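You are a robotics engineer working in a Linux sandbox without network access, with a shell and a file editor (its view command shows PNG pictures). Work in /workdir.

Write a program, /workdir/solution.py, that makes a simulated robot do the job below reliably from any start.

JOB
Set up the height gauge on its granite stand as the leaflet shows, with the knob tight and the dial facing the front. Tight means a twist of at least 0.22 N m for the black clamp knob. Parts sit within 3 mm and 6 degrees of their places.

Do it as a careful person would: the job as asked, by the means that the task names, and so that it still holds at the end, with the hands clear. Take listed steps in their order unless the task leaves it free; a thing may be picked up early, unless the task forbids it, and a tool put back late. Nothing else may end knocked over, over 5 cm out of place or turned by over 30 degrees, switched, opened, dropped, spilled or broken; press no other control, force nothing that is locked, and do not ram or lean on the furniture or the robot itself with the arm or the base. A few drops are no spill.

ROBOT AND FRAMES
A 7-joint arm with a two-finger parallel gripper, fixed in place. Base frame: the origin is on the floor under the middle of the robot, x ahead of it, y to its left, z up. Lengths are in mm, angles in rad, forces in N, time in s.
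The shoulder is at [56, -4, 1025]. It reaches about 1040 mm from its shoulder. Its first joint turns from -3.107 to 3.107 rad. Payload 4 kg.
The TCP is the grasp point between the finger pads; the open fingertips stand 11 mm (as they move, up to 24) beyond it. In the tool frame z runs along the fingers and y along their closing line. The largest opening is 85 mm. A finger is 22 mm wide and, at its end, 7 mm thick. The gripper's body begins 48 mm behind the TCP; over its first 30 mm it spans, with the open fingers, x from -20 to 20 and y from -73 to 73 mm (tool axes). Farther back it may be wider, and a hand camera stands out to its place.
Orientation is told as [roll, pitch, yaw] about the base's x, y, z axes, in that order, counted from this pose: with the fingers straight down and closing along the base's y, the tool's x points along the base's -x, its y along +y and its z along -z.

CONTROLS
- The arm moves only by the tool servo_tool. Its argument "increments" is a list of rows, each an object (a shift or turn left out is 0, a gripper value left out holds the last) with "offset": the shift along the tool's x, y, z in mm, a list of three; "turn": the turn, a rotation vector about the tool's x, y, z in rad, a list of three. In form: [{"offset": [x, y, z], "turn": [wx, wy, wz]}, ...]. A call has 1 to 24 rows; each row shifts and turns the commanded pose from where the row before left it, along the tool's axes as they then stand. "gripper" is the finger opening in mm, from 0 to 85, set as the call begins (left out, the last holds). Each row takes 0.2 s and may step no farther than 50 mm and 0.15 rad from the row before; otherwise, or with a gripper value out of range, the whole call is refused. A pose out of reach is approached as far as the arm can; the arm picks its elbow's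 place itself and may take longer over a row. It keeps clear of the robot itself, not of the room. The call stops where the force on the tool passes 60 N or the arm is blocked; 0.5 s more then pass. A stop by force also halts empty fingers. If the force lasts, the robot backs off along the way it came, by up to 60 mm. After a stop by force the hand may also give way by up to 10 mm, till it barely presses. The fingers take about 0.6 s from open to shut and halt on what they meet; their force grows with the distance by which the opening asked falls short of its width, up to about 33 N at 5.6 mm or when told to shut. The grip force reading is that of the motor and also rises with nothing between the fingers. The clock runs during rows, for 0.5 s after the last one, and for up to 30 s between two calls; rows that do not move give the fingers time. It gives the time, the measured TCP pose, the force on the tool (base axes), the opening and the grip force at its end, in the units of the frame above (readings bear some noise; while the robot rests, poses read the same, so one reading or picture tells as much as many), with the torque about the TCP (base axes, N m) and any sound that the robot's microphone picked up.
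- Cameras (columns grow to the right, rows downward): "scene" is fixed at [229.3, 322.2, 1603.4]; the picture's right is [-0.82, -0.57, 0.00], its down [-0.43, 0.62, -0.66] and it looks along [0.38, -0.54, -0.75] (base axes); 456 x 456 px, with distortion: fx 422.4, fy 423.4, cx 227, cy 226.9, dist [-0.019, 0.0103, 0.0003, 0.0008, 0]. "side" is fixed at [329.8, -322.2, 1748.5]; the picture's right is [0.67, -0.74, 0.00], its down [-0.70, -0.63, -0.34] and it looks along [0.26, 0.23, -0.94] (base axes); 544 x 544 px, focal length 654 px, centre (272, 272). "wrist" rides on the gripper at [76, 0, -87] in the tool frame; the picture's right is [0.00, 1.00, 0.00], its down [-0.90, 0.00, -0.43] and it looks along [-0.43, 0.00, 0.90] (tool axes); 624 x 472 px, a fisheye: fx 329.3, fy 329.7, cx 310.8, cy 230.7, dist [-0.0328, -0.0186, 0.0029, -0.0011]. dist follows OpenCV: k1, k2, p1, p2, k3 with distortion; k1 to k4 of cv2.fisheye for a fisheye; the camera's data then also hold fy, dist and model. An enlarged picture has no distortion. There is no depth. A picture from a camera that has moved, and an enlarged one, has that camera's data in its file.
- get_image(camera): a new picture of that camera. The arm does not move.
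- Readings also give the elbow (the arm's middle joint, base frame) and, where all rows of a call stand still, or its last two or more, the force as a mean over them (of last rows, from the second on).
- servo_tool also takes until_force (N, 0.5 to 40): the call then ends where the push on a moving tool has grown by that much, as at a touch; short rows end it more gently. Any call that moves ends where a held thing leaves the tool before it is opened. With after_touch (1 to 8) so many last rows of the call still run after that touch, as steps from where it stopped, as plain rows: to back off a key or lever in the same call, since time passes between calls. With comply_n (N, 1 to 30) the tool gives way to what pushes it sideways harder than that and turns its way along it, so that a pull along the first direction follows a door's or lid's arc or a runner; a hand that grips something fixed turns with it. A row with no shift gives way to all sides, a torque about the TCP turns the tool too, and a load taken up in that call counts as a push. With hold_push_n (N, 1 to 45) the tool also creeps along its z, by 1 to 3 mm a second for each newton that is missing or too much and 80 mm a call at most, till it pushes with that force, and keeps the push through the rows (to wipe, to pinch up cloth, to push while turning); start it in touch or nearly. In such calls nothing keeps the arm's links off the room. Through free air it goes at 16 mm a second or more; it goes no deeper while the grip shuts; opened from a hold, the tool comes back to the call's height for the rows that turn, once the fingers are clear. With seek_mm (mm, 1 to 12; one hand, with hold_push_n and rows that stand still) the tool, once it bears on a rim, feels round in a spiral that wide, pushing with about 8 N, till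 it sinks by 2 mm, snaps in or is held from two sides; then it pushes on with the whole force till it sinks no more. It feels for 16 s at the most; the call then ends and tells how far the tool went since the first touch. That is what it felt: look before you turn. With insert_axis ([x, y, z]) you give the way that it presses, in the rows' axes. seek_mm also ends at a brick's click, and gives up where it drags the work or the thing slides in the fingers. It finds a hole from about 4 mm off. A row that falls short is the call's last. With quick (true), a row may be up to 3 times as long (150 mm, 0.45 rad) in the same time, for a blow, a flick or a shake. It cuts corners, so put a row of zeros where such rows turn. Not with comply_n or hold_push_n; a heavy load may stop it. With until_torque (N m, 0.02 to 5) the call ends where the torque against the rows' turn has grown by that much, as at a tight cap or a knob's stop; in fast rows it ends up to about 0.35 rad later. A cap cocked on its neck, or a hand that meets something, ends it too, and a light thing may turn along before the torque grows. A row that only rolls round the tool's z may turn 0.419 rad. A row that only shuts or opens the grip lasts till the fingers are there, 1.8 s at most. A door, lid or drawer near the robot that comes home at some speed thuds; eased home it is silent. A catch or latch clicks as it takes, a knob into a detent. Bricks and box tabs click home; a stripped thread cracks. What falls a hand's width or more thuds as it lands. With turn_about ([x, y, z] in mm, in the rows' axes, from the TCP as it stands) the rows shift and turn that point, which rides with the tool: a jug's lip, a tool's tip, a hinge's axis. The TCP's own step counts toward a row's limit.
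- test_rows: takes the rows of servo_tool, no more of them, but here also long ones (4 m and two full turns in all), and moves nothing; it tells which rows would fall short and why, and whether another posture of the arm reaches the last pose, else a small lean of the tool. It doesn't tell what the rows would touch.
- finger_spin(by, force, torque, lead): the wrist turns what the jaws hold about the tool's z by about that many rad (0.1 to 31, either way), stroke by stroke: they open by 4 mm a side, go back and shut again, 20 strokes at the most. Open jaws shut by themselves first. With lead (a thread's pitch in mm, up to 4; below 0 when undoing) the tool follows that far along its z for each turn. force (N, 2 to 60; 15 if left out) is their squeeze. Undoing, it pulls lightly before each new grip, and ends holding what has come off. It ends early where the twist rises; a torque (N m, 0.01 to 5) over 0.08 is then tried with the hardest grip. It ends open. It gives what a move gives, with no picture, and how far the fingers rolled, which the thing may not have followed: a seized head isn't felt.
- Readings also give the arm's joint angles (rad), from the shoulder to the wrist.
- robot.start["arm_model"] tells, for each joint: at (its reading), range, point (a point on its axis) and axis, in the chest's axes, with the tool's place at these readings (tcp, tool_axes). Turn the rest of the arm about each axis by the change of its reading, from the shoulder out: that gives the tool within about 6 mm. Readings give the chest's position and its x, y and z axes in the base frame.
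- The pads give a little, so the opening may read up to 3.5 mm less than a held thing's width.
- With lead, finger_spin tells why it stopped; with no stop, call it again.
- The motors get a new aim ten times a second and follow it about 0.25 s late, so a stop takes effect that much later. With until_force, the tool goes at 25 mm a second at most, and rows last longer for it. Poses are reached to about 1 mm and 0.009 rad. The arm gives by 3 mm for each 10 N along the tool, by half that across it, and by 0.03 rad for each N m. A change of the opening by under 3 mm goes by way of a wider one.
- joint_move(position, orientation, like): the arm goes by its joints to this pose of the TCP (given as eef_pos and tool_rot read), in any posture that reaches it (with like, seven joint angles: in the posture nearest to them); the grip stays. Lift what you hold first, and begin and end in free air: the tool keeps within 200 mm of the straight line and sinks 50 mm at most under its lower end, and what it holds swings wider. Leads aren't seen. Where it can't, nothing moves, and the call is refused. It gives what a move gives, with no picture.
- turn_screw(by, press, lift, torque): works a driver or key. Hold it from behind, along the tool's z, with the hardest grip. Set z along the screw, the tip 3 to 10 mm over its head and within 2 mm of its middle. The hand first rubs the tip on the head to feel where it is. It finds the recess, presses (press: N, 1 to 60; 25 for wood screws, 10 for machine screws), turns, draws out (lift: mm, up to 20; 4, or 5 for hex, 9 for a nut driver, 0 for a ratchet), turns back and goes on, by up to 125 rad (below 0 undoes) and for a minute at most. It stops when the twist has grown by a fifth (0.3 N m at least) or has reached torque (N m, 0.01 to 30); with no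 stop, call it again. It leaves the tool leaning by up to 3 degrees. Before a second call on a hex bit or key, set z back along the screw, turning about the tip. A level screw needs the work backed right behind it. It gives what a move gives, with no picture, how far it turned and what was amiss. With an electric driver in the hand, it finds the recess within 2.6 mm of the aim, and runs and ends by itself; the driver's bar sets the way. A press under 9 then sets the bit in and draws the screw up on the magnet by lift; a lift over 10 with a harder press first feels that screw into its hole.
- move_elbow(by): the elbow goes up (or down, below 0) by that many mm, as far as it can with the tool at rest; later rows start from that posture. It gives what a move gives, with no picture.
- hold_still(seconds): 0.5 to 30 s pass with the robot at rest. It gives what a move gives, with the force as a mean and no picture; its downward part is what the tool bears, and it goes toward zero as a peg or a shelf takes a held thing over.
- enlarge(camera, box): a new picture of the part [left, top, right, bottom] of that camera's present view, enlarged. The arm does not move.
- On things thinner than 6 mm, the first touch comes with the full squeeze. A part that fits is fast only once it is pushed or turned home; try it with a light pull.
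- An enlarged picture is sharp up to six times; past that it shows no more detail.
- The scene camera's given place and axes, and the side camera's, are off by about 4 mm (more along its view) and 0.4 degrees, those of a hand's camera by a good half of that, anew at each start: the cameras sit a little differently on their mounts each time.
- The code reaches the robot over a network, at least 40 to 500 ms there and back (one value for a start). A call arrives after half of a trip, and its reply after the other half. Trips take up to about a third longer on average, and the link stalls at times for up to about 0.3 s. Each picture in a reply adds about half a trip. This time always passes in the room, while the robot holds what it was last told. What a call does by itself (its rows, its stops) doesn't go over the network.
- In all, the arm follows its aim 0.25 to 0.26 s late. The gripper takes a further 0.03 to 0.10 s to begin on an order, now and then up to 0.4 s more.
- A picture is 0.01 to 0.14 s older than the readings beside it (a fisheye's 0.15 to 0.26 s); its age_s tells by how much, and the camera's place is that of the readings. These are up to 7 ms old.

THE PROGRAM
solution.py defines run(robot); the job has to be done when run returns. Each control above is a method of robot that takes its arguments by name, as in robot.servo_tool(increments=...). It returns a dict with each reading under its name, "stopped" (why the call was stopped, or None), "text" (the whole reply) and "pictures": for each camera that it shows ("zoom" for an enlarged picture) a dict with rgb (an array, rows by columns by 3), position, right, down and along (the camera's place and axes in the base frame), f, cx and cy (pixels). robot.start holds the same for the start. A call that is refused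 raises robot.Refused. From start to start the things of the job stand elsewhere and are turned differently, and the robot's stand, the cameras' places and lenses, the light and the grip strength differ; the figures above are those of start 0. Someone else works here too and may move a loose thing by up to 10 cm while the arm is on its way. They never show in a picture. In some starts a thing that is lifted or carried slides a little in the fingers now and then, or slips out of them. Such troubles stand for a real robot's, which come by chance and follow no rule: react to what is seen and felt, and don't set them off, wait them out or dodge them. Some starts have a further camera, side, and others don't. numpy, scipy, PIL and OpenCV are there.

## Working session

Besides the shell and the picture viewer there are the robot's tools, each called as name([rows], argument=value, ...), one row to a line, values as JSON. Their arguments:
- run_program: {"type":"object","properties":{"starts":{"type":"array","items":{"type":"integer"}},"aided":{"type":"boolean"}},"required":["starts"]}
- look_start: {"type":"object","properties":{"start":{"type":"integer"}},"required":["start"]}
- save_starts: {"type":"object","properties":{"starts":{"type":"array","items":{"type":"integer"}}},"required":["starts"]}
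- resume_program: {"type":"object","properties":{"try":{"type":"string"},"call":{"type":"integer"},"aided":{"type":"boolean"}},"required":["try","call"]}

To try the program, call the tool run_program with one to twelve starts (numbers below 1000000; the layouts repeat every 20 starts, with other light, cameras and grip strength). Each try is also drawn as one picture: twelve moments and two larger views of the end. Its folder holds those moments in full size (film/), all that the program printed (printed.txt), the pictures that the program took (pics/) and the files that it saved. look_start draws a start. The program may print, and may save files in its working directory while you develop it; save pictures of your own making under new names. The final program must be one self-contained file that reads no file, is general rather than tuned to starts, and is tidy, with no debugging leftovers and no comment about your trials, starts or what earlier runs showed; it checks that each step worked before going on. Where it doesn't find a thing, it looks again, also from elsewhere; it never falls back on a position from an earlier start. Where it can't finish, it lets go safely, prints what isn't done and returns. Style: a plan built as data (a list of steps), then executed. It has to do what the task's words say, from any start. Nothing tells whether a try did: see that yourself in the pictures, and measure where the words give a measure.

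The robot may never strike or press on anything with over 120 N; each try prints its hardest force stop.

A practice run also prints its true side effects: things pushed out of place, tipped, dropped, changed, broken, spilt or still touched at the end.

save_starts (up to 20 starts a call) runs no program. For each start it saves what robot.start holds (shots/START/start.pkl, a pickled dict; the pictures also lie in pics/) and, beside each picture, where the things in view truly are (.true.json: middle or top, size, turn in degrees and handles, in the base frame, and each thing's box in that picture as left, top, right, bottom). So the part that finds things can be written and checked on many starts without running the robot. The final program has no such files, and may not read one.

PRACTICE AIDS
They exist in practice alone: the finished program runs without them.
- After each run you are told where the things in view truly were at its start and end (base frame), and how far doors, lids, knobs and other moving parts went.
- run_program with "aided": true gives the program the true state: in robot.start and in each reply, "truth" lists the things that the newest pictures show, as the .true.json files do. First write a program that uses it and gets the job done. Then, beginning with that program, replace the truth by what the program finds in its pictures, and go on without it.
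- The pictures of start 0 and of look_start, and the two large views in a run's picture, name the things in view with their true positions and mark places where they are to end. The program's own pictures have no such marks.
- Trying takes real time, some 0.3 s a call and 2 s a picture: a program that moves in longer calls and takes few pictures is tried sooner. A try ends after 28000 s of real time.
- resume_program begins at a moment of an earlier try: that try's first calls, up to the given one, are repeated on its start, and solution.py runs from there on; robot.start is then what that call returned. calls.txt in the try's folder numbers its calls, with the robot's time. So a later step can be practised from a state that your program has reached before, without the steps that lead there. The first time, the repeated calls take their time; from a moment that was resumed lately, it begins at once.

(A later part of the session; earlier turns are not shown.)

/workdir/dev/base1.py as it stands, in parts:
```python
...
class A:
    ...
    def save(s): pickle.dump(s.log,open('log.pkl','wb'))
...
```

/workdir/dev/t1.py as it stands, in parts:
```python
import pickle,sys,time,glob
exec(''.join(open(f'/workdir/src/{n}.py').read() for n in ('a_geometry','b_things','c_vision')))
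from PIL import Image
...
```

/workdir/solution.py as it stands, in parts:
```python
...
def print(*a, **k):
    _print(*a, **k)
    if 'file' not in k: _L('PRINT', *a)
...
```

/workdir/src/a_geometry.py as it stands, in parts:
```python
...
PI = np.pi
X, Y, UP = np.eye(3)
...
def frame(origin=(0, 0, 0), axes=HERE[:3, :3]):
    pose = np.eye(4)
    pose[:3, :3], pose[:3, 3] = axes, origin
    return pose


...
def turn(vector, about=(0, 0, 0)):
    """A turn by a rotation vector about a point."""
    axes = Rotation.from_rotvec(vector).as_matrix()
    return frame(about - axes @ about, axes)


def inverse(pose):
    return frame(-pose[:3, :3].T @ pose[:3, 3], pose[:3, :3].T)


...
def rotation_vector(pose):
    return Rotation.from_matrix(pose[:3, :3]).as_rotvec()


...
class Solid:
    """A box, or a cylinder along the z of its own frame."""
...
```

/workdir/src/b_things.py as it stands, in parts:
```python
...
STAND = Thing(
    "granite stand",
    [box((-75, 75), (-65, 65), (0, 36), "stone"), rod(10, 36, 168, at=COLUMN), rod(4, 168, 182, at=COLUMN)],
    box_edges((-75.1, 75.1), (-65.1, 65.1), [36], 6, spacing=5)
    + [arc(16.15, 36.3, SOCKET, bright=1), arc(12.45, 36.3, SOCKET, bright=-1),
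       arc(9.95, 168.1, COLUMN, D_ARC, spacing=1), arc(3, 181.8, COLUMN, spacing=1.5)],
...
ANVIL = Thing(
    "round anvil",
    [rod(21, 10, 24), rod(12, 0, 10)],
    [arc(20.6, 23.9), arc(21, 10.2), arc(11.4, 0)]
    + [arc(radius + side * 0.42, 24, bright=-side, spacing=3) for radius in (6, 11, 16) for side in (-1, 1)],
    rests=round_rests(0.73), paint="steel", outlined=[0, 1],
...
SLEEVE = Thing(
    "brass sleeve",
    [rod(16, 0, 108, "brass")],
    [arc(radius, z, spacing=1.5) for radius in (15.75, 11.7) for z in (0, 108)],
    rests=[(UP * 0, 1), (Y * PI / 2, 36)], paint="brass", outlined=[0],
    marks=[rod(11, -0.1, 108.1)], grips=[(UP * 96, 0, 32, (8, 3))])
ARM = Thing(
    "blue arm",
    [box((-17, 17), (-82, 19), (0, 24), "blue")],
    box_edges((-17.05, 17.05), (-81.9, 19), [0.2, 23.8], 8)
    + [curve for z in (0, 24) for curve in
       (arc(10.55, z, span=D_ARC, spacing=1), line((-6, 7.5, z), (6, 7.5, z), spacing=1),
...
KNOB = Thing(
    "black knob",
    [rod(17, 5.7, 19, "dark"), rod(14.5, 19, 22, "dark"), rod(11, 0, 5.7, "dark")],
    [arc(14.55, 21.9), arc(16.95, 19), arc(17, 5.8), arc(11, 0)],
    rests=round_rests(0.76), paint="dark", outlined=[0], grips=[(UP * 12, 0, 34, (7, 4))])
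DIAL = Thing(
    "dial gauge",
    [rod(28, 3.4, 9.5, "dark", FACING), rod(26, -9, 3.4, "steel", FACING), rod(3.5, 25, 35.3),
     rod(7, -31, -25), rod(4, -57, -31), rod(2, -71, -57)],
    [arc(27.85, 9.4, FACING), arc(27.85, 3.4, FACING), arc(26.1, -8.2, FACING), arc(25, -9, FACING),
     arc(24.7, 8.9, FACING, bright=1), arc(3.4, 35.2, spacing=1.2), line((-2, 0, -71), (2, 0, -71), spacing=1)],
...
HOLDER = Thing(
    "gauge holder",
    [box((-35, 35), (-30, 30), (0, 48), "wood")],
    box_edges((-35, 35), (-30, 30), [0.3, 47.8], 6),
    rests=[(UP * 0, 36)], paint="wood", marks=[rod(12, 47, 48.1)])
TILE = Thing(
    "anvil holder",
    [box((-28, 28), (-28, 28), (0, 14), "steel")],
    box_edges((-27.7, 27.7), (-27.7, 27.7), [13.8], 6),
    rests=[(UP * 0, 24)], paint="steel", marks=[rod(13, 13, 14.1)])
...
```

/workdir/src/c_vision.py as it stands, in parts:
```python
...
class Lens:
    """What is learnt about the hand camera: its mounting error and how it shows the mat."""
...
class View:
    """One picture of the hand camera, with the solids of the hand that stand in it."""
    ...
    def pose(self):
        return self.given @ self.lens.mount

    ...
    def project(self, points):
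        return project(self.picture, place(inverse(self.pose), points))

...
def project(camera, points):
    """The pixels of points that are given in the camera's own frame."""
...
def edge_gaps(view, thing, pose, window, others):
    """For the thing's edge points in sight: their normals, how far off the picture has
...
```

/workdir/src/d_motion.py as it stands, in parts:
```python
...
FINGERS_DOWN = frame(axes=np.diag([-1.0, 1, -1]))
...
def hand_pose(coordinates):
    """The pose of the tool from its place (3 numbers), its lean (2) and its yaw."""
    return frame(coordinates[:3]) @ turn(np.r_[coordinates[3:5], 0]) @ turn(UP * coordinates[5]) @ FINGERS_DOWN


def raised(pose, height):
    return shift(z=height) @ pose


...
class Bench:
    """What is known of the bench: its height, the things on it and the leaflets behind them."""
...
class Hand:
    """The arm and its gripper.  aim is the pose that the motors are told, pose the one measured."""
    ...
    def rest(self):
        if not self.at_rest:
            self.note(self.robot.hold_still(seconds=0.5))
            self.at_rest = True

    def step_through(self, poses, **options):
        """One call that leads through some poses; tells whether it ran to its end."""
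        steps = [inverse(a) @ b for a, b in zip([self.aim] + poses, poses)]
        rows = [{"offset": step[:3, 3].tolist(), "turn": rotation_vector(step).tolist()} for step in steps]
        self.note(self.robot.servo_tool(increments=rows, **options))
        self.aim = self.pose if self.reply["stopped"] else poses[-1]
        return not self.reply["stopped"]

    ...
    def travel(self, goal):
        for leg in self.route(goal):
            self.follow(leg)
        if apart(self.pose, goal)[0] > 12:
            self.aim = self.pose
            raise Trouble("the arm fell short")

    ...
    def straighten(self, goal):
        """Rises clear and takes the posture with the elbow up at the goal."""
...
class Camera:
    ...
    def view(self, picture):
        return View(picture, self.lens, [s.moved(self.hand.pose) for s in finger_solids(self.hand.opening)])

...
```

run_program(starts=[25], aided=true)

```text
start 25: the program ran to its end; ended at 102 s after 62 calls; force stops 0; side effects: hg anvil is still touched; picture: runs/008_start25/film.png
truly, at the start (base frame, mm): granite gauge stand middle [627.0, -95.0, 831.0], turned -97.0 degrees; round anvil middle [688.0, 69.0, 752.0], turned 28.0 degrees; brass height sleeve middle [477.0, -100.0, 794.0], turned -119.0 degrees; blue gauge arm middle [462.0, -240.0, 752.0], turned -147.0 degrees; dial gauge middle [671.0, -295.0, 801.0], turned -67.0 degrees; black clamp knob middle [583.0, -237.0, 751.0], turned 22.0 degrees; anvil holder middle [520.0, 90.0, 747.0], turned -90.0 degrees
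truly, at the end (base frame, mm): granite gauge stand middle [627.0, -95.0, 831.0], turned -97.0 degrees; round anvil middle [598.0, -90.0, 795.0], turned -24.0 degrees; brass height sleeve middle [477.0, -100.0, 794.0], turned -119.0 degrees; blue gauge arm middle [462.0, -240.0, 752.0], turned -147.0 degrees; dial gauge middle [671.0, -295.0, 801.0], turned -67.0 degrees; black clamp knob middle [583.0, -237.0, 751.0], turned 22.0 degrees; anvil holder middle [520.0, 90.0, 747.0], turned -90.0 degrees; gauge holder middle [671.0, -295.0, 764.0], turned -67.0 degrees; leaflet middle [897.0, -2.0, 873.0], turned -72.0 degrees; red hose plug middle [575.0, 345.0, 748.0], turned -176.0 degrees; yellow hose plug middle [625.0, 345.0, 748.0], turned -176.0 degrees; worn felt middle [590.0, -530.0, 752.0], turned -90.0 degrees; green hose plug middle [525.0, 345.0, 748.0], turned -176.0 degrees
put the anvil into the socket: the stand was moved
```

```bash
cd /workdir/runs/008_start25; grep -v '   \.' log.txt | cut -c1-230; tail -32 log.txt | grep '   \.' | cut -c1-200; cat ../../dev/mont.py; python ../../dev/mont.py ../../pics/a.png 3 500 $(ls f*.jpg | tail -9)
```

```text
  3   11.1 >> search
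  7   14.4 recognise granite stand 0.87 [633.45 -93.09 828.13] yaw -96.6 tilt 0.8 | true [627.0, -95.0, 831.0] -97.0 0
  8   14.4 recognise gauge holder 0.82 [ 677.71 -293.86  761.66] yaw 112.9 tilt 0.8
  9   14.4 recognise anvil holder 0.98 [525.2   91.92 749.36] yaw -0.3 tilt 2.9 | true [520.0, 90.0, 747.0] -90.0 0
 10   14.4 recognise blue arm 0.90 [ 467.68 -238.11  747.8 ] yaw -147.6 tilt 1.4 | true [462.0, -240.0, 752.0] -147.0 0
 11   14.4 recognise brass sleeve 0.85 [482.48 -96.78 792.06] yaw 1.7 tilt 0.6 | true [477.0, -100.0, 794.0] -119.0 0
 12   14.4 recognise round anvil 0.89 [694.37  72.12 750.15] yaw 0.0 tilt 0.7 | true [688.0, 69.0, 752.0] 28.0 0
 13   14.4 recognise black knob 0.60 [ 588.58 -234.69  750.92] yaw -174.7 tilt 178.9 | true [583.0, -237.0, 751.0] 22.0 0
 17   26.8 recognise dial gauge 0.56 [ 676.66 -293.33  800.29] yaw -67.0 tilt 0.9 | true [671.0, -295.0, 801.0] -67.0 0
 23   42.9 fit granite stand 0.95 n 239 [632.19 -93.1  827.47] yaw -96.8 tilt 0.7 | true [627.0, -95.0, 831.0] -97.0 0
 26   49.4 fit granite stand 0.95 n 232 [625.83 -92.61 827.32] yaw -96.8 tilt 0.4 | true [627.0, -95.0, 831.0] -97.0 0
 30   60.6 fit granite stand 0.91 n 222 [629.44 -96.34 826.86] yaw -96.7 tilt 0.4 | true [627.0, -95.0, 831.0] -97.0 0
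 33   66.9 fit granite stand 0.95 n 245 [629.98 -92.82 827.06] yaw -96.8 tilt 0.7 | true [627.0, -95.0, 831.0] -97.0 0
 33   66.9 >> plan_move round anvil
 33   66.9 << plan_move cost 2.38 w 42 pick [691.94  72.1  772.49   0.    -0.14   3.14] [594.57   0.02   0.78  -0.14] put [596.68 -89.22 802.02  -0.1   -0.08   2.24] [521.09   0.14   0.7   -0.9 ] cpu 0.4
 33   66.9 >> pick round anvil
 38   75.1 fit round anvil 0.93 n 222 [688.53  69.3  754.06] yaw -0.1 tilt 0.1 | true [688.0, 69.0, 752.0] 28.0 0
 44   80.7 settled in 5 from [ 0.96 -1.35  0.02] to [-0.14  0.35 -0.08] [-0.09 -0.3  -0.2 ] aim off [-0.46  1.32 -0.85]
 52   89.0 settled in 7 from [ 0.06 -0.11  0.27] to [ 0.16 -0.11 -0.13] [ 0.14 -0.07  0.06] aim off [-0.73  0.83 -0.5 ]
 56   92.7 fit round anvil 0.92 n 204 [688.33  69.25 762.58] yaw -0.5 tilt 0.2 | true [687.0, 69.0, 760.0] 27.0 0
 56   92.7 load change in tool frame [-0.02  0.32 -0.35] [ 0.12 -0.04  0.03]
 56   92.7 >> insert round anvil 10
 61  101.9 fit round anvil 0.90 n 198 [598.91 -90.28 797.44] yaw -97.1 tilt 0.1 | true [598.0, -90.0, 795.0] -24.0 0
 61  101.9 load change in tool frame [-0.16 -0.68 -0.18] [ 0.12 -0.02  0.  ]
 62  101.9 fit granite stand 0.53 n 40 [628.73 -95.33 832.36] yaw -96.9 tilt 0.1 | true [627.0, -95.0, 831.0] -97.0 0
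 62  101.9 PRINT put the anvil into the socket: the stand was moved
 62  101.9 END brass sleeve [  19.56 -179.58  -38.95] [ 0.48 -0.27 98.6 ]
 62  101.9 END blue arm [ 185.88 -157.89 -149.84] [ -0.81   1.21 -50.69]
 62  101.9 END black knob [ 143.79  -58.36 -147.32] [-139.25  112.45    0.32]
 62  101.9 END dial gauge [ 55.15 235.9   26.19] [ 0.67 -0.38 29.86]
 62  101.9 cpu 14.740215714
 40   77.4    . servo_ ('increments', 1) p [681.6, 69.8, 815.7] F [0.3, -0.2, 0.2] T [-0.04, -0.03, 0.03] w 59.9 q [ 0.1  0.9 -0.1  1.3  0.1  0.9 -0.2] 
 41   78.2    . servo_ ('increments', 1) p [680.8, 68.6, 817.3] F [-0.7, -1.4, -0.6] T [0.0, 0.0, 0.0] w 60.5 q [ 0.1  0.9 -0.1  1.3  0.1  0.9 -0.2] 
 42   79.0    . servo_ ('increments', 1) p [681.0, 69.7, 816.9] F [0.1, -0.5, 0.6] T [0.0, -0.02, -0.03] w 60.1 q [ 0.1  0.9 -0.1  1.3  0.1  0.9 -0.2] 
 43   79.9    . servo_ ('increments', 1) p [680.6, 68.4, 815.6] F [0.6, 0.2, -0.3] T [0.01, 0.0, 0.0] w 60.1 q [ 0.1  0.9 -0.1  1.3  0.1  0.9 -0.2] 
 44   80.7    . servo_ ('increments', 1) p [680.9, 69.7, 816.0] F [0.1, 0.0, -0.3] T [0.02, 0.01, 0.01] w 60.1 q [ 0.1  0.9 -0.1  1.3  0.1  0.9 -0.2] 
 45   83.3    . servo_ ('increments', 10) ('until_force', 6) p [686.4, 69.2, 776.7] F [1.2, 0.7, -0.3] T [-0.01, 0.01, 0.0] w 60.1 q [ 0.1  0.9 -0.1  1.3  0.1  0.8 -0.2] 
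 46   84.1    . servo_ ('increments', 1) p [686.3, 69.2, 776.8] F [-0.1, -0.1, 0.6] T [0.0, 0.01, 0.01] w 60.1 q [ 0.1  0.9 -0.1  1.3  0.1  0.8 -0.2] 
 47   84.9    . servo_ ('increments', 1) p [685.7, 69.9, 775.6] F [0.0, -0.6, 0.8] T [0.03, 0.02, 0.02] w 60.1 q [ 0.1  0.9 -0.1  1.3  0.1  0.8 -0.2] 
 48   85.7    . servo_ ('increments', 1) p [687.1, 69.6, 776.8] F [-0.7, -0.3, 0.1] T [0.03, 0.01, -0.01] w 60.1 q [ 0.1  0.9 -0.1  1.3  0.1  0.8 -0.2] 
 49   86.5    . servo_ ('increments', 1) p [685.9, 69.5, 775.9] F [-0.7, 0.6, 0.0] T [0.01, -0.02, -0.01] w 60.1 q [ 0.1  0.9 -0.1  1.3  0.1  0.8 -0.2] 
 50   87.3    . servo_ ('increments', 1) p [686.4, 69.3, 776.4] F [-0.3, 0.8, -0.1] T [-0.03, 0.02, -0.02] w 60.1 q [ 0.1  0.9 -0.1  1.3  0.1  0.8 -0.2] 
 51   88.2    . servo_ ('increments', 1) p [686.7, 69.3, 776.5] F [-0.1, 0.2, -0.6] T [-0.03, 0.01, 0.02] w 60.1 q [ 0.1  0.9 -0.1  1.3  0.1  0.8 -0.2] 
 52   89.0    . servo_ ('increments', 1) p [686.5, 69.2, 776.3] F [0.2, 0.0, 0.3] T [0.01, 0.0, 0.04] w 60.1 q [ 0.1  0.9 -0.1  1.3  0.1  0.8 -0.2] 
 53   90.4    . servo_ ('increments', 3) ('gripper', 0.0) p [686.5, 69.6, 776.8] F [-0.5, 0.4, -0.3] T [0.0, -0.01, 0.0] w 41.9 q [ 0.1  0.9 -0.1  1.3  0.1  0.8 -0.2] 
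 54   91.6    . servo_ ('increments', 3) p [686.4, 69.5, 785.2] F [0.5, 0.6, -0.9] T [-0.04, -0.02, 0.0] w 41.9 q [ 0.1  0.9 -0.1  1.3  0.1  0.8 -0.2] 
 57   95.6    . servo_ ('increments', 7) p [685.6, 68.9, 890.2] F [1.4, 0.4, -2.0] T [0.0, -0.03, -0.03] w 41.9 q [ 0.1  0.8 -0.1  1.2  0.1  1.  -0.2] 
 58   99.0    . servo_ ('increments', 14) p [596.7, -89.2, 890.2] F [0.6, -0.2, -1.8] T [0.04, 0.0, -0.02] w 41.9 q [-0.   0.6  0.2  1.5 -0.   0.9 -0.8] 
 59  100.8    . servo_ ('increments', 6) p [597.4, -89.1, 818.9] F [0.2, -0.3, -1.7] T [-0.02, 0.03, -0.01] w 41.9 q [-0.   0.7  0.2  1.6 -0.   0.7 -0.8] 
import sys
from PIL import Image, ImageDraw
def mont(files,out,cols=3,n=None):
    ims=[Image.open(f).convert('RGB') for f in files]
    w=n or max(i.width for i in ims); h=max(int(i.height*w/i.width) for i in ims) if n else max(i.height for i in ims)
    rows=(len(ims)+cols-1)//cols
    M=Image.new('RGB',(cols*w,rows*h))
    for k,i in enumerate(ims):
        if n: i=i.resize((w,int(i.height*w/i.width)),Image.LANCZOS)
        ImageDraw.Draw(i).text((3,3),files[k].split('/')[-1],fill=(255,255,0))
        M.paste(i,((k%cols)*w,(k//cols)*h))
    M.save(out)
if __name__=='__main__':
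    mont(sys.argv[4:],sys.argv[1],int(sys.argv[2]),int(sys.argv[3]) or None)
```

View /workdir/pics/a.png

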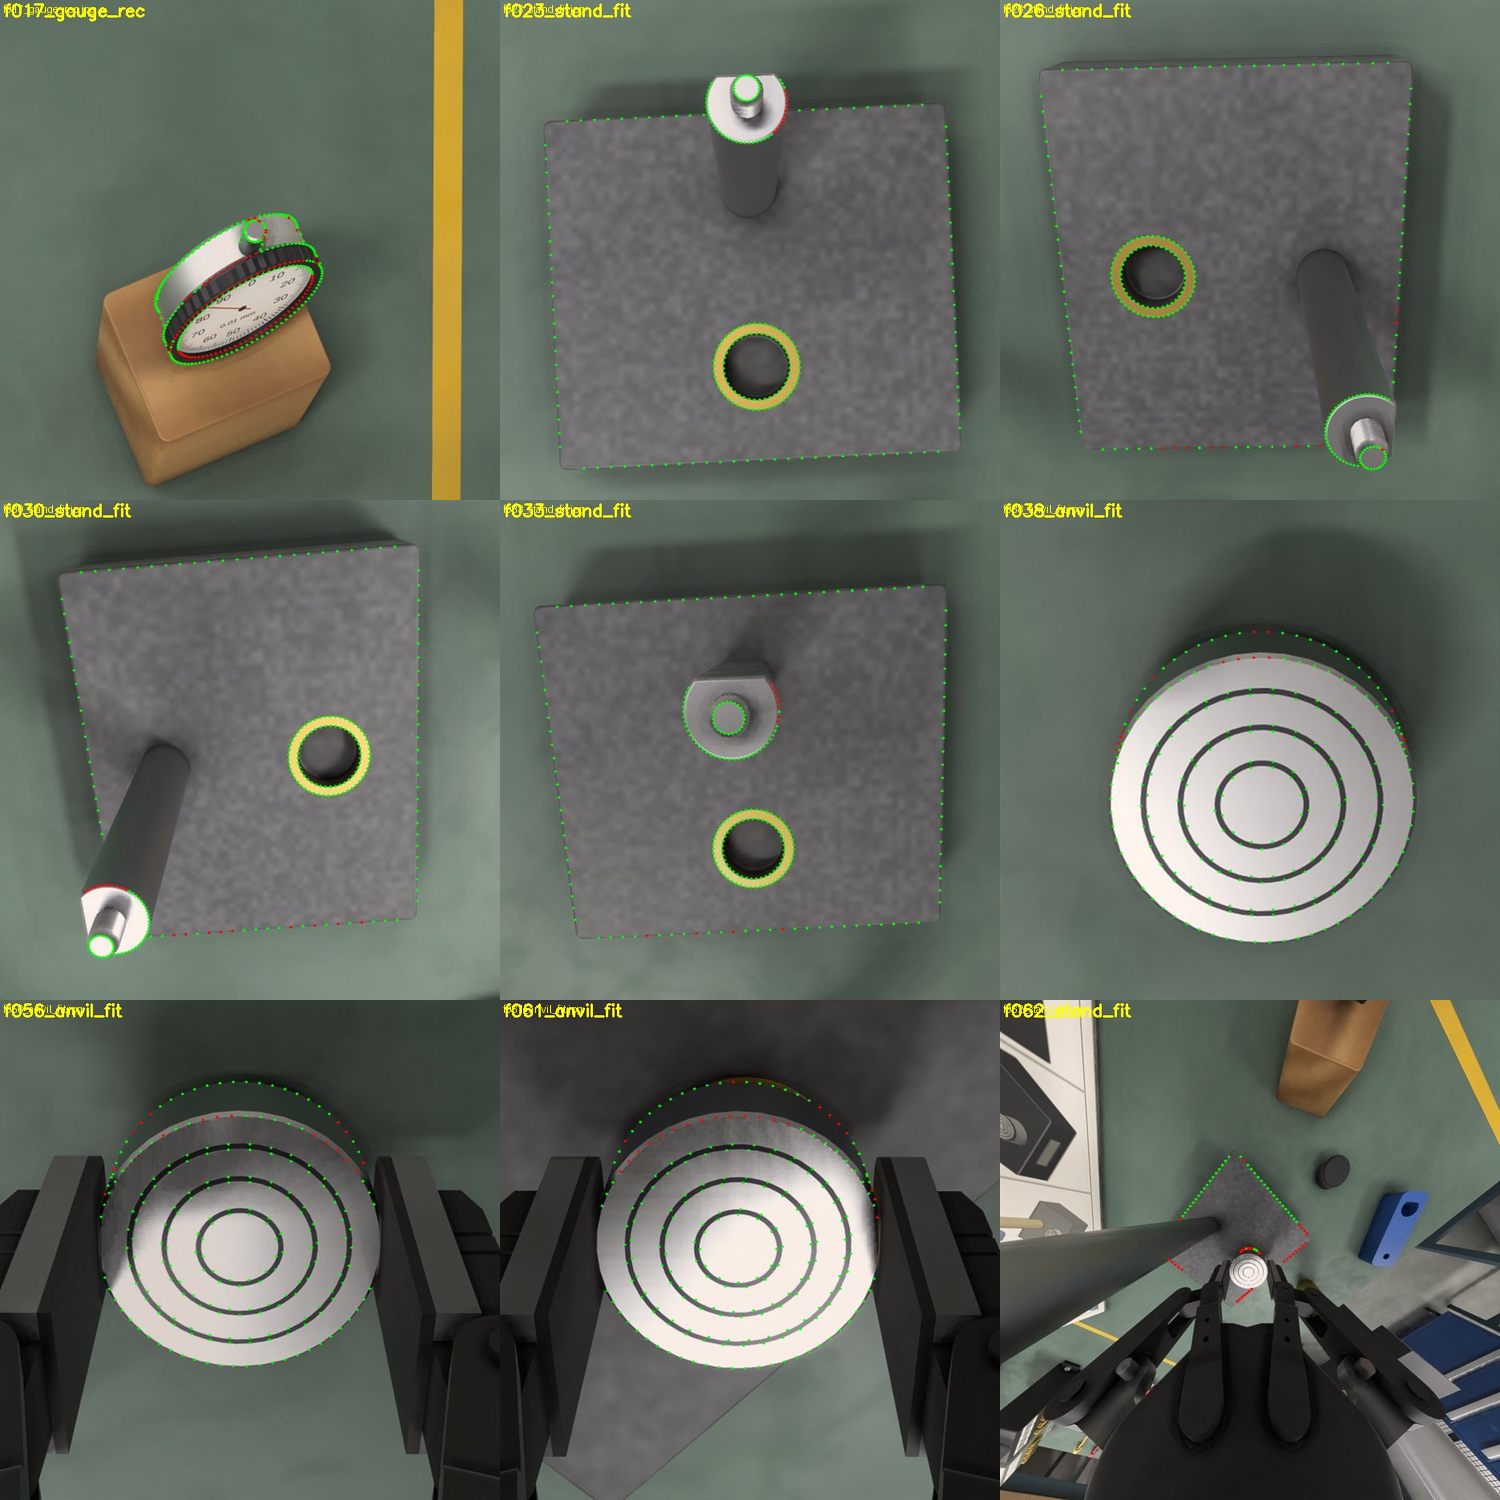

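```bash
cd /workdir; cat src/a_geometry.py src/b_things.py src/c_vision.py src/d_motion.py > solution.py; cat >> solution.py <<'E'
def run(robot):
    np.set_printoptions(suppress=True, linewidth=200, precision=2)
    f=open('log.txt','w')
    b=Bench(740); h=Hand(robot,b)
    h.straighten(hand_pose(np.array([440, 0, 1120, 0, 0, PI])))
    g=hand_pose(np.array([560, -60, 1000, 0, -.1, PI-.5]))
    h.travel(g); h.rest()
    def rep(tag):
        print(tag,'aim',h.aim[:3,3]-g[:3,3],1000*rotation_vector(h.aim@inverse(g)),'pose',h.pose[:3,3]-g[:3,3],1000*rotation_vector(h.pose@inverse(g)),(np.array(h.reply['joint angles'])-q0)*1000,file=f)
    q0=np.array(h.reply['joint angles']); rep('start')
    for ax in (X,Y,UP):
        for s in [1]*4+[-1]*6+[1]*2:
            h.step_through([frame(ax*.3*s)@h.aim]); rep('t')
        h.at_rest=False; h.rest(); rep('rest')
    for s in [1]*4+[-1]*6:
        h.step_through([turn(Y*.002*s,h.aim[:3,3])@h.aim]); rep('r')
    h.step_through([h.aim]); rep('0')
    for s in (1,-1):
        h.step_through([frame(UP*-3*s*(i+1))@h.aim for i in range(10)]); rep('z')
        h.step_through([frame(UP*-3*s*(i+1))@h.aim for i in range(10)],until_force=6); rep('zf')
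E
```

```text
(no output)
```

run_program(starts=[25])

```text
start 25: the program ran to its end; ended at 66 s after 58 calls; force stops 0; side effects: none; picture: runs/009_start25/film.png
truly, at the start (base frame, mm): granite gauge stand middle [627.0, -95.0, 831.0], turned -97.0 degrees; round anvil middle [688.0, 69.0, 752.0], turned 28.0 degrees; brass height sleeve middle [477.0, -100.0, 794.0], turned -119.0 degrees; blue gauge arm middle [462.0, -240.0, 752.0], turned -147.0 degrees; dial gauge middle [671.0, -295.0, 801.0], turned -67.0 degrees; black clamp knob middle [583.0, -237.0, 751.0], turned 22.0 degrees; anvil holder middle [520.0, 90.0, 747.0], turned -90.0 degrees
truly, at the end (base frame, mm): granite gauge stand middle [627.0, -95.0, 831.0], turned -97.0 degrees; round anvil middle [688.0, 69.0, 752.0], turned 28.0 degrees; brass height sleeve middle [477.0, -100.0, 794.0], turned -119.0 degrees; blue gauge arm middle [462.0, -240.0, 752.0], turned -147.0 degrees; dial gauge middle [671.0, -295.0, 801.0], turned -67.0 degrees; black clamp knob middle [583.0, -237.0, 751.0], turned 22.0 degrees; anvil holder middle [520.0, 90.0, 747.0], turned -90.0 degrees; gauge holder middle [671.0, -295.0, 764.0], turned -67.0 degrees; leaflet middle [897.0, -2.0, 873.0], turned -72.0 degrees
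```

```bash
cd /workdir; cat runs/009_start25/log.txt | sed 's/  */ /g'
```

```text
start aim [0. 0. 0.] [-0. 0. 0.] pose [0.2 0.4 1.1] [0.38 2.9 1.43] [0. 0. 0. 0. 0. 0. 0.]
t aim [0.3 0. 0. ] [-0. 0. 0.] pose [0. 0.2 0.2] [0.38 2.9 1.43] [ 0. 0. 0. 2. 0. -3. 0.]
t aim [0.6 0. 0. ] [-0. 0. 0.] pose [0. 0.2 0.2] [0.38 2.9 1.43] [ 0. 0. 0. 2. 0. -3. 0.]
t aim [0.9 0. 0. ] [-0. 0. 0.] pose [0.1 0.2 0.3] [0.38 2.9 1.43] [ 0. 0. 0. 2. 0. -3. 0.]
t aim [1.2 0. 0. ] [-0. 0. 0.] pose [0.1 0.2 0.3] [0.38 2.9 1.43] [ 0. 0. 0. 2. 0. -3. 0.]
t aim [0.9 0. 0. ] [-0. 0. 0.] pose [0. 0.2 0.3] [0.38 2.9 1.43] [ 0. 0. 0. 2. 0. -3. 0.]
t aim [0.6 0. 0. ] [-0. 0. 0.] pose [0.1 0.2 0.3] [0.38 2.9 1.43] [ 0. 0. 0. 2. 0. -3. 0.]
t aim [0.3 0. 0. ] [-0. 0. 0.] pose [0.1 0.2 0.2] [0.38 2.9 1.43] [ 0. 0. 0. 2. 0. -3. 0.]
t aim [0. 0. 0.] [-0. 0. 0.] pose [0.1 0.2 0.2] [0.38 2.9 1.43] [ 0. 0. 0. 2. 0. -3. 0.]
t aim [-0.3 0. 0. ] [-0. 0. 0.] pose [0.1 0.2 0.3] [0.38 2.9 1.43] [ 0. 0. 0. 2. 0. -3. 0.]
t aim [-0.6 0. 0. ] [-0. 0. 0.] pose [0.1 0.2 0.3] [0.38 2.9 1.43] [ 0. 0. 0. 2. 0. -3. 0.]
t aim [-0.3 0. 0. ] [-0. 0. 0.] pose [-0.9 0.6 0.3] [2.13 1.94 1.6 ] [ 0. -2. 0. 6. 0. -5. -2.]
t aim [0. 0. 0.] [-0. 0. 0.] pose [0.2 0.4 0.1] [0.38 2.9 1.43] [ 0. 0. 0. 0. 0. -3. 0.]
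rest aim [0. 0. 0.] [-0. 0. 0.] pose [0.1 0.5 0.2] [0.38 2.9 1.43] [ 0. 0. 0. 2. 0. -3. 0.]
t aim [0. 0.3 0. ] [-0. 0. 0.] pose [0.1 0.5 0.1] [0.38 2.9 1.43] [ 0. 0. 0. 2. 0. -3. 0.]
t aim [0. 0.6 0. ] [-0. 0. 0.] pose [0.2 0.5 0.1] [0.38 2.9 1.43] [ 0. 0. 0. 2. 0. -3. 0.]
t aim [0. 0.9 0. ] [-0. 0. 0.] pose [-0.6 1.9 0.5] [0.38 2.9 1.43] [ 1. -2. 0. 4. 0. -3. -4.]
t aim [0. 1.2 0. ] [-0. 0. 0.] pose [-0.5 1.4 1.5] [0.38 2.9 1.43] [ 1. -2. 0. 2. 0. -2. -4.]
t aim [0. 0.9 0. ] [-0. 0. 0.] pose [-0.6 1.6 0.3] [0.38 2.9 1.43] [ 1. -2. 0. 4. 0. -3. -4.]
t aim [0. 0.6 0. ] [-0. 0. 0.] pose [-0.6 1.5 0.3] [0.38 2.9 1.43] [ 1. -2. 0. 4. 0. -3. -4.]
t aim [0. 0.3 0. ] [-0. 0. 0.] pose [-0.9 0.6 0.4] [0.38 2.9 1.43] [ 0. -2. 0. 4. 0. -3. -2.]
t aim [0. 0. 0.] [-0. 0. 0.] pose [-0.8 0.8 0.5] [2.13 1.94 1.6 ] [ 0. -2. 0. 4. 0. -3. -2.]
t aim [ 0. -0.3 0. ] [-0. 0. 0.] pose [-1.1 -0.3 0.3] [0.38 2.9 1.43] [-2. -2. 0. 6. 0. -3. 0.]
t aim [ 0. -0.6 0. ] [-0. 0. 0.] pose [-1.1 -0.2 0.6] [2.13 1.94 1.6 ] [-2. -4. 0. 6. 0. -3. 0.]
t aim [ 0. -0.3 0. ] [-0. 0. 0.] pose [-1.1 -0.2 0.5] [0.38 2.9 1.43] [-2. -4. 0. 6. 0. -3. 0.]
t aim [0. 0. 0.] [-0. 0. 0.] pose [-0.7 1. 0.7] [0.38 2.9 1.43] [ 0. -2. 0. 4. 0. -3. -2.]
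rest aim [0. 0. 0.] [-0. 0. 0.] pose [-0.7 0.9 0.5] [0.38 2.9 1.43] [ 0. -2. 0. 4. 0. -3. -2.]
t aim [0. 0. 0.3] [-0. 0. 0.] pose [-0.7 0.9 0.6] [0.38 2.9 1.43] [ 0. -2. 0. 4. 0. -3. -2.]
t aim [0. 0. 0.6] [-0. 0. 0.] pose [0. 0.5 0.4] [0.38 2.9 1.43] [ 0. 0. 0. 0. 0. -2. -2.]
t aim [0. 0. 0.9] [-0. 0. 0.] pose [0.2 0.7 1.7] [2.13 1.94 1.6 ] [ 0. 0. 0. -1. 0. 0. -2.]
t aim [0. 0. 1.2] [-0. 0. 0.] pose [0.2 0.7 1.6] [2.13 1.94 1.6 ] [ 0. 0. 0. -1. 0. 0. -2.]
t aim [0. 0. 0.9] [-0. 0. 0.] pose [0.2 0.7 1.6] [0.38 2.9 1.43] [ 0. 0. 0. -1. 0. 0. -2.]
t aim [0. 0. 0.6] [-0. 0. 0.] pose [0.2 0.7 1.6] [0.38 2.9 1.43] [ 0. 0. 0. -1. 0. 0. -2.]
t aim [0. 0. 0.3] [-0. 0. 0.] pose [0.2 0.7 1.6] [0.38 2.9 1.43] [ 0. 0. 0. -1. 0. 0. -2.]
t aim [0. 0. 0.] [-0. 0. 0.] pose [0. 0.6 0.1] [0.38 2.9 1.43] [ 0. 0. 0. 0. 0. -2. -2.]
t aim [ 0. 0. -0.3] [-0. 0. 0.] pose [0. 0.6 0.2] [0.38 2.9 1.43] [ 0. 0. 0. 0. 0. -2. -2.]
t aim [ 0. 0. -0.6] [-0. 0. 0.] pose [ 0.1 0.6 -0.7] [0.38 2.9 1.43] [ 0. 0. 0. 4. 0. -5. -2.]
t aim [ 0. 0. -0.3] [-0. 0. 0.] pose [ 0.1 0.6 -0.7] [0.38 2.9 1.43] [ 0. 1. 0. 4. 0. -5. -2.]
t aim [0. 0. 0.] [-0. 0. 0.] pose [ 0.1 0.6 -0.7] [0.38 2.9 1.43] [ 0. 0. 0. 4. 0. -5. -2.]
rest aim [0. 0. 0.] [-0. 0. 0.] pose [ 0.1 0.6 -0.7] [0.38 2.9 1.43] [ 0. 0. 0. 4. 0. -5. -2.]
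r aim [0. 0. 0.] [-0. 2. 0.] pose [ 0.1 0.6 -0.7] [0.38 2.9 1.43] [ 0. 0. 0. 4. 0. -5. -2.]
r aim [0. 0. 0.] [0. 4. 0.] pose [-0.4 -0.4 0.3] [2.13 1.94 1.6 ] [-2. 0. 1. 2. 0. -3. 2.]
r aim [0. 0. 0.] [-0. 6. 0.] pose [-0.4 -0.3 0.2] [0.38 2.9 1.43] [-2. 0. 1. 2. 0. -3. 0.]
r aim [0. 0. 0.] [-0. 8. -0.] pose [-0.9 0.1 0.4] [4.22 9.92 1.43] [-4. 3. 0. -5. -3. 9. 2.]
r aim [0. 0. 0.] [0. 6. 0.] pose [-0.1 -0.3 0.3] [4.22 9.92 1.43] [-4. 5. 0. -8. -3. 11. 3.]
r aim [0. 0. 0.] [ 0. 4. -0.] pose [-0.3 -0.1 0.4] [2.13 1.94 1.6 ] [-2. 0. 1. 2. -1. -3. 0.]
r aim [0. 0. 0.] [-0. 2. 0.] pose [-0.3 -0.2 0.3] [0.38 2.9 1.43] [-2. 0. 1. 2. 0. -3. 2.]
r aim [0. 0. 0.] [-0. 0. -0.] pose [-0.3 -0.2 0.2] [0.38 2.9 1.43] [-2. 0. 1. 2. 0. -3. 2.]
r aim [0. 0. 0.] [-0. -2. 0.] pose [-0.3 -0.2 0.3] [0.38 2.9 1.43] [-2. 0. 1. 2. 0. -3. 2.]
r aim [0. 0. 0.] [ 0. -4. 0.] pose [-0.2 -0.2 0.3] [0.38 2.9 1.43] [-2. 0. 1. 2. 0. -3. 2.]
0 aim [0. 0. 0.] [ 0. -4. 0.] pose [-0.3 -0.2 0.3] [0.38 2.9 1.43] [-2. 0. 1. 2. 0. -3. 2.]
z aim [ 0. 0. -30.] [ 0. -4. 0.] pose [ -0.7 1.1 -30.4] [0.38 2.9 1.43] [ 0. 24. -2. 67. -5. -91. 3.]
zf aim [ 0. 0. -60.] [ 0. -4. 0.] pose [ 0. 1.9 -60.1] [0.38 2.9 1.43] [ -2. 57. -6. 117. -10. -174. 7.]
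z aim [ 0. 0. -30.] [ 0. -4. 0.] pose [ -0.1 1. -29. ] [2.13 1.94 1.6 ] [ -2. 24. -2. 61. -5. -87. 3.]
zf aim [0. 0. 0.] [ 0. -4. 0.] pose [-0.8 0. 0.9] [1.16 0.19 1.6 ] [ 0. -4. 1. 4. 0. -3. 0.]
```

```bash
cd /workdir; cat src/a_geometry.py src/b_things.py src/c_vision.py src/d_motion.py > solution.py; cat >> solution.py <<'E'
def run(robot):
    np.set_printoptions(suppress=True, linewidth=200, precision=1)
    f=open('log.txt','w')
    b=Bench(740); h=Hand(robot,b)
    h.straighten(hand_pose(np.array([440, 0, 1120, 0, 0, PI])))
    g=hand_pose(np.array([560, -60, 1000, 0, -.1, PI-.5]))
    h.travel(g); h.rest()
    def e(): return h.pose[:3,3]-g[:3,3]
    def out(tag,rows):
        print(tag,file=f)
        for r in np.array(rows).T: print('  ',' '.join('%4.1f'%x for x in r),file=f)
    for name,ax in (('x',X),('z',UP)):
        rows=[]
        for s in [1]*13+[-1]*13:
            h.step_through([frame(ax*.25*s)@h.aim]); a=e(); h.rest(); rows.append([(h.aim[:3,3]-g[:3,3])@ax,a@ax,*e()])
        out('ramp '+name,rows)
    rows=[]
    for k in range(12):
        t=frame(X*.25*k)@g
        h.step_through([raised(t,8)]); h.step_through([t]); rows.append([.25*k,*e()])
    out('from above, one row',rows)
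    rows=[]
    for k in range(12):
        t=frame(X*.25*k)@g
        h.step_through([frame(X*-8)@t]); h.step_through([t]); rows.append([.25*k,*e()])
    out('from -x, one row',rows)
    rows=[]
    for k in range(12):
        t=frame(X*.25*k)@g
        h.step_through([frame(X*8)@t]); h.step_through([t]); rows.append([.25*k,*e()])
    out('from +x, one row',rows)
    rows=[]
    h.step_through([g])
    for s in [1]*13+[-1]*13:
        h.step_through([turn(Y*.002*s,h.aim[:3,3])@h.aim]); rows.append([1000*rotation_vector(h.aim@inverse(g))[1],*1000*rotation_vector(h.pose@inverse(g)),*e()])
    out('rot',rows)
    print(h.reply['text'],file=f)
E
```

```text
(no output)
```

run_program(starts=[25])

```text
start 25: the program ran to its end; ended at 194 s after 207 calls; force stops 0; side effects: none; picture: runs/010_start25/film.png
truly, at the start (base frame, mm): granite gauge stand middle [627.0, -95.0, 831.0], turned -97.0 degrees; round anvil middle [688.0, 69.0, 752.0], turned 28.0 degrees; brass height sleeve middle [477.0, -100.0, 794.0], turned -119.0 degrees; blue gauge arm middle [462.0, -240.0, 752.0], turned -147.0 degrees; dial gauge middle [671.0, -295.0, 801.0], turned -67.0 degrees; black clamp knob middle [583.0, -237.0, 751.0], turned 22.0 degrees; anvil holder middle [520.0, 90.0, 747.0], turned -90.0 degrees
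truly, at the end (base frame, mm): granite gauge stand middle [627.0, -95.0, 831.0], turned -97.0 degrees; round anvil middle [688.0, 69.0, 752.0], turned 28.0 degrees; brass height sleeve middle [477.0, -100.0, 794.0], turned -119.0 degrees; blue gauge arm middle [462.0, -240.0, 752.0], turned -147.0 degrees; dial gauge middle [671.0, -295.0, 801.0], turned -67.0 degrees; black clamp knob middle [583.0, -237.0, 751.0], turned 22.0 degrees; anvil holder middle [520.0, 90.0, 747.0], turned -90.0 degrees; gauge holder middle [671.0, -295.0, 764.0], turned -67.0 degrees; leaflet middle [897.0, -2.0, 873.0], turned -72.0 degrees
```

```bash
cd /workdir; cat runs/010_start25/log.txt
```

```text
ramp x
    0.2  0.5  0.8  1.0  1.2  1.5  1.8  2.0  2.2  2.5  2.8  3.0  3.2  3.0  2.8  2.5  2.2  2.0  1.8  1.5  1.2  1.0  0.8  0.5  0.2  0.0
    0.1 -0.2 -0.1 -0.1  0.9  0.8  0.8  1.7  1.6  2.2  2.1  3.2  3.1  3.1  1.9  2.0  2.0  1.3  1.4  1.4  1.4 -0.2 -0.1 -0.1 -0.1 -0.1
    0.1 -0.1 -0.1 -0.1  0.8  0.8  0.8  1.6  1.6  2.1  2.1  3.1  3.1  3.1  2.0  2.0  2.0  1.4  1.4  1.4  1.4 -0.1 -0.1 -0.1 -0.1 -0.1
   -0.5 -0.7 -0.7 -0.7 -1.0 -1.0 -1.0 -1.3 -1.3 -0.3 -0.3 -0.9 -0.9 -0.9 -0.5 -0.5 -0.5 -0.1 -0.1 -0.1 -0.1 -0.7 -0.7 -0.7 -0.7 -0.7
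    1.4  0.2  0.2  0.2  0.4  0.4  0.4  0.3  0.3  1.4  1.4  1.4  1.4  1.4  1.4  1.4  1.4  1.4  1.4  1.4  1.4  0.4  0.4  0.4  0.4  0.4
ramp z
    0.2  0.5  0.8  1.0  1.2  1.5  1.8  2.0  2.2  2.5  2.8  3.0  3.2  3.0  2.8  2.5  2.2  2.0  1.8  1.5  1.2  1.0  0.8  0.5  0.2  0.0
    1.5  1.5  1.5  1.5  1.5  2.7  2.2  2.2  2.2  2.2  2.2  2.2  3.3  3.5  3.4  2.5  2.5  2.5  2.5  1.3  1.4  1.4  1.4  1.4  1.4  1.4
    0.0  0.0  0.0  0.0  0.0  0.3 -0.1 -0.1 -0.1 -0.1 -0.1 -0.1 -0.9 -0.9  0.0  0.0  0.0  0.0  0.0 -0.1 -0.1 -0.1 -0.1 -0.1 -0.1 -0.1
   -0.6 -0.6 -0.6 -0.6 -0.6  0.2 -1.0 -1.0 -1.0 -1.0 -1.0 -1.0 -0.5 -0.5 -0.9 -1.0 -0.9 -0.9 -0.9 -0.7 -0.6 -0.7 -0.7 -0.7 -0.7 -0.7
    1.5  1.5  1.5  1.5  1.5  2.4  2.3  2.2  2.2  2.2  2.2  2.2  3.5  3.5  3.4  2.5  2.5  2.5  2.5  1.4  1.4  1.4  1.4  1.4  1.4  1.4
from above, one row
    0.0  0.2  0.5  0.8  1.0  1.2  1.5  1.8  2.0  2.2  2.5  2.8
   -0.1  0.3  0.1  1.0  1.2  1.2  1.3  1.3  0.9  1.4  2.9  2.7
   -0.9  0.1 -0.2 -0.5 -0.6 -0.6 -0.6 -1.6 -1.4 -1.6 -0.7 -0.8
    1.0  0.2  0.6 -0.7  0.5  0.0  1.0  0.3 -0.4 -0.1 -0.8  0.5
from -x, one row
    0.0  0.2  0.5  0.8  1.0  1.2  1.5  1.8  2.0  2.2  2.5  2.8
   -0.9 -0.7  0.8  0.5  0.4  0.2  1.1  1.5  1.7  2.2  2.6  2.3
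   -2.5 -1.3 -2.0 -1.2 -1.1 -0.8 -0.9 -1.1 -0.9 -0.1 -1.0 -0.4
    0.3  0.3  0.4 -0.8  0.3  1.1  0.1 -0.3  0.2  0.5  0.2  0.4
from +x, one row
    0.0  0.2  0.5  0.8  1.0  1.2  1.5  1.8  2.0  2.2  2.5  2.8
   -0.6  0.0 -0.7 -0.1  0.2 -0.4  0.3  0.8  0.6  0.4  0.8  1.2
   -1.0 -1.0 -0.8 -0.4 -1.1 -1.1 -0.8 -1.8 -1.2 -1.2 -1.1 -1.5
    1.1  1.8  0.3  0.8  0.5  0.7  0.4  0.3  0.3  0.2  1.1  1.2
rot
    2.0  4.0  6.0  8.0 10.0 12.0 14.0 16.0 18.0 20.0 22.0 24.0 26.0 24.0 22.0 20.0 18.0 16.0 14.0 12.0 10.0  8.0  6.0  4.0  2.0  0.0
   -3.3 -3.3  1.9  1.9  1.9  1.9  1.9  4.6  4.5  4.6  4.6 -1.0 -1.0 -1.0 -1.0 -1.0 -1.0 -3.6 -3.6 -3.6 -3.6 -3.6  1.6  2.6  2.6  2.6
    0.4  0.4  7.8  7.8  7.8  7.8  7.8 16.6 16.6 16.6 16.6 23.1 23.1 23.1 23.1 23.1 23.1 14.2 14.2 14.2 14.2 14.2  1.1  2.8  2.8  2.8
   -5.8 -7.8 -7.7 -7.7 -7.7 -7.7 -7.7 -7.8 -5.8 -7.8 -7.8 -6.4 -6.4 -6.4 -6.4 -6.4 -6.4 -6.3 -6.3 -6.3 -6.3 -8.3 -7.4 -7.4 -7.4 -7.4
   -1.1 -1.3 -1.2 -1.2 -1.2 -1.2 -1.2 -1.1 -1.0 -1.0 -1.0 -1.0 -1.1 -1.1 -0.9 -0.9 -0.9 -0.6 -0.5 -0.5 -0.5 -1.0 -1.2 -1.1 -0.8 -0.9
   -0.4 -1.5 -1.5 -1.4 -1.5 -1.4 -1.4 -1.5 -0.7 -0.7 -0.7 -1.1 -1.1 -1.1 -1.1 -1.1 -1.1 -0.4 -0.4 -0.4 -0.4 -1.5 -1.5 -1.5 -0.5 -0.6
    0.6  0.3  0.5  0.5  0.5  0.5  0.5  0.5  0.6  0.5  0.6  0.7  1.0  0.9  0.0  0.0  0.0  0.6  0.4  0.4  0.5  0.4  0.7  0.6  0.6  0.5
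clock: 193.7
eef_pos: [559.1, -60.6, 1000.5]
tool_rot: [-0.049, 0.084, 2.632]
contact_force: [0.1, -0.1, -0.7]
wrist_torque: [-0.02, -0.02, -0.01]
gripper_width: 85.1
grasp_force: 0.1
joint angles: [-0.075, 0.428, 0.087, 1.466, -0.058, 1.155, -0.335]
elbow: [232.4, -18.1, 1407.6]
joints allow a turn about the tool's z of: [3.491, -4.363]
chest position: [0.1, 0.1, 1024.7]
chest axes: [[1.0, 0.0, 0.0], [0.0, 1.0, 0.0], [0.0, 0.0, 1.0]]
```

```bash
cd /workdir/dev; cat > lib.py <<'E'
import pickle,sys,time,glob
exec(''.join(open(f'/workdir/src/{n}.py').read() for n in ('a_geometry','b_things','c_vision','d_motion','e_job')))
from PIL import Image
np.set_printoptions(suppress=True,linewidth=200,precision=2)
TH={t.name:t for t in (STAND,ANVIL,ARM,KNOB,DIAL,SLEEVE,HOLDER,TILE)}
def load(f,lens=None):
    d=pickle.load(open(f,'rb'))
    if lens is None: lens=Lens(); lens.mount=d['mount']; lens.mat=d['mat']
    d['view']=View(d['picture'],lens,[Solid(*s) for s in d['hand']]); d['others']=[Solid(*s) for s in d['others']]; d['thing']=TH[d['thing']]
    return d
def six(p): return '%s %s'%(p[:3,3],1000*rotation_vector(p))
def draw(view,thing,pose,others=(),im=None):
    im=np.array(view.picture['rgb']).copy() if im is None else im
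    pts,n,g,seen=edge_gaps(view,thing,pose,1.2,others)
    for p,ok in zip(view.project(pts),seen&(np.abs(g)<.45)): cv2.circle(im,(int(p[0]*16),int(p[1]*16)),18,(0,255,0) if ok else (255,0,0),-1,cv2.LINE_AA,4)
    return im
def show(ims,cols=3,w=500,name='a'):
    ims=[cv2.resize(i,(w,w),interpolation=cv2.INTER_AREA) for i in ims]
    while len(ims)%cols: ims.append(ims[0]*0)
    Image.fromarray(np.vstack([np.hstack(ims[i:i+cols]) for i in range(0,len(ims),cols)])).save(f'/workdir/pics/{name}.png')
E
cat > t6.py <<'E'
from lib import *
S=None
for f in sorted(glob.glob('/workdir/runs/008_start25/f*.pkl'))[6:]:
    d=load(f); s=inverse(d['handpose'])@d['view'].given; S=s if S is None else S
    print(f[-22:],six(s@inverse(S)),'mount',six(d['mount']),'in cam',(inverse(d['view'].pose)@d['pose'])[:3,3])
print(d['picture']['position'],d['picture']['right'])
E
python t6.py
```

```text
rt25/f013_knob_rec.pkl [-0. -0.  0.] [0. 0. 0.] mount [0. 0. 0.] [0. 0. 0.] in cam [ 233.74 -120.24  438.55]
t25/f017_gauge_rec.pkl [-0.4  -0.05 -0.08] [ 0.26 -0.    0.4 ] mount [0. 0. 0.] [0. 0. 0.] in cam [  71.75 -209.34  381.83]
t25/f023_stand_fit.pkl [-0.21 -0.21 -0.09] [2.44 0.76 0.06] mount [0. 0. 0.] [0. 0. 0.] in cam [ -1.47 -30.89 422.65]
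t25/f026_stand_fit.pkl [-0.35  0.47 -0.03] [-0.53 -0.79  0.4 ] mount [0. 0. 0.] [0. 0. 0.] in cam [ -5.91 -67.74 362.15]
t25/f030_stand_fit.pkl [-0.76 -0.2  -0.13] [ 2.34 -1.46 -1.05] mount [0. 0. 0.] [0. 0. 0.] in cam [ -3.78 -69.32 362.66]
t25/f033_stand_fit.pkl [-0.36 -0.15  0.07] [ 1.87  0.97 -0.21] mount [0. 0. 0.] [0. 0. 0.] in cam [ -3.9  -50.2  327.81]
t25/f038_anvil_fit.pkl [ 0.01 -0.03 -0.  ] [ 1.68  0.43 -0.35] mount [ 1.64  1.29 -5.24] [-8.77  1.55  1.44] in cam [  0.25  -0.61 196.91]
t25/f056_anvil_fit.pkl [-0.06  0.19 -0.06] [ 0.22 -0.6  -0.79] mount [ 1.64  1.29 -5.24] [-8.77  1.55  1.44] in cam [ -1.8   16.48 148.32]
t25/f061_anvil_fit.pkl [-0.3  -0.47 -0.19] [ 2.69 -0.52  0.21] mount [ 1.64  1.29 -5.24] [-8.77  1.55  1.44] in cam [ -1.75  16.44 148.24]
t25/f062_stand_fit.pkl [-0.38 -0.38 -0.11] [ 2.67 -0.61  0.16] mount [ 1.64  1.29 -5.24] [-8.77  1.55  1.44] in cam [-22.59 -18.7  182.85]
[ 637.1 -138.9  915.5] [-0.79 -0.61  0.  ]
```

```bash
cd /workdir/dev; cat > t6.py <<'E'
from lib import *
np.set_printoptions(precision=5)
for f in sorted(glob.glob('/workdir/runs/008_start25/f*.pkl'))[8:]:
    d=load(f); p=d['picture']
    print(f[-22:],*[np.array(p[k]) for k in ('position','right','down','along')],p['f'],p['cx'],p['cy'],Rotation.from_matrix((d['handpose']@FINGERS_DOWN)[:3,:3]).as_euler('xyz'))
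E
python t6.py; cat ../runs/008_start25/pics/061_zoom.json; ls ../runs/008_start25/pics | tail -4; cat ../start0/pics/000_wrist.json
```

```text
t25/f023_stand_fit.pkl [ 601.1  -88.2 1159. ] [-0.1652 -0.9863  0.0022] [-0.9863  0.1652 -0.004 ] [ 0.0035 -0.0028 -1.    ] 1287.3 319.6 459.3 [0.004 0.447 2.976]
t25/f026_stand_fit.pkl [ 645.5    0.8 1092.4] [ 0.9904 -0.1384 -0.0009] [-0.1247 -0.8941  0.4301] [-0.0604 -0.4258 -0.9028] 1067.0 307.3 512.0 [-0.002  0.    -1.71 ]
t25/f030_stand_fit.pkl [ 607.8 -187.2 1093.2] [-0.9816  0.1909 -0.0018] [0.1717 0.8869 0.4289] [ 0.0834  0.4207 -0.9034] 1035.3 327.8 495.3 [0.    0.002 1.377]
t25/f033_stand_fit.pkl [ 676.1 -105.5 1064.4] [-0.1694 -0.9856 -0.0031] [-0.9437  0.1613  0.2886] [-0.284   0.0519 -0.9574] 941.1 323.2 468.7 [-0.002  0.15   2.97 ]
t25/f038_anvil_fit.pkl [748.3  71.4 924.2] [-0.0047 -1.      0.001 ] [-0.954   0.0048  0.2997] [-0.2997  0.0004 -0.9541] 1599.8 323.6 317.9 [0.002 0.139 3.136]
t25/f056_anvil_fit.pkl [750.3  69.5 880.8] [-0.0078 -0.9999  0.0055] [-0.9518  0.0092  0.3064] [-0.3064 -0.0028 -0.9519] 1071.1 312.8 103.4 [0.005 0.133 3.133]
t25/f061_anvil_fit.pkl [ 637.2 -138.9  915.6] [-0.7891 -0.6143  0.0019] [-0.5842  0.7516  0.3063] [-0.1896  0.2406 -0.9519] 1078.5 311.1 103.9 [0.004 0.133 2.232]
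t25/f062_stand_fit.pkl [ 637.1 -138.9  915.5] [-0.7891 -0.6143  0.0019] [-0.5842  0.7515  0.3064] [-0.1897  0.2406 -0.9519] 145.5 311.8 311.8 [0.004 0.133 2.232]
077_zoom.json
077_zoom.png
078_zoom.json
078_zoom.png
{"position": [211.6, -359.5, 1190.2], "right": [-0.0018, 1.0, -0.0002], "down": [0.9034, 0.0016, 0.4288], "along": [0.4288, 0.0006, -0.9034], "f": 329.3, "cx": 310.8, "cy": 230.7, "fy": 329.7, "dist": [-0.0328, -0.0186, 0.0029, -0.0011], "model": "fisheye", "age_s": 0.222}cat: ../runs/008_start25/pics/061_zoom.json: No such file or directory
```

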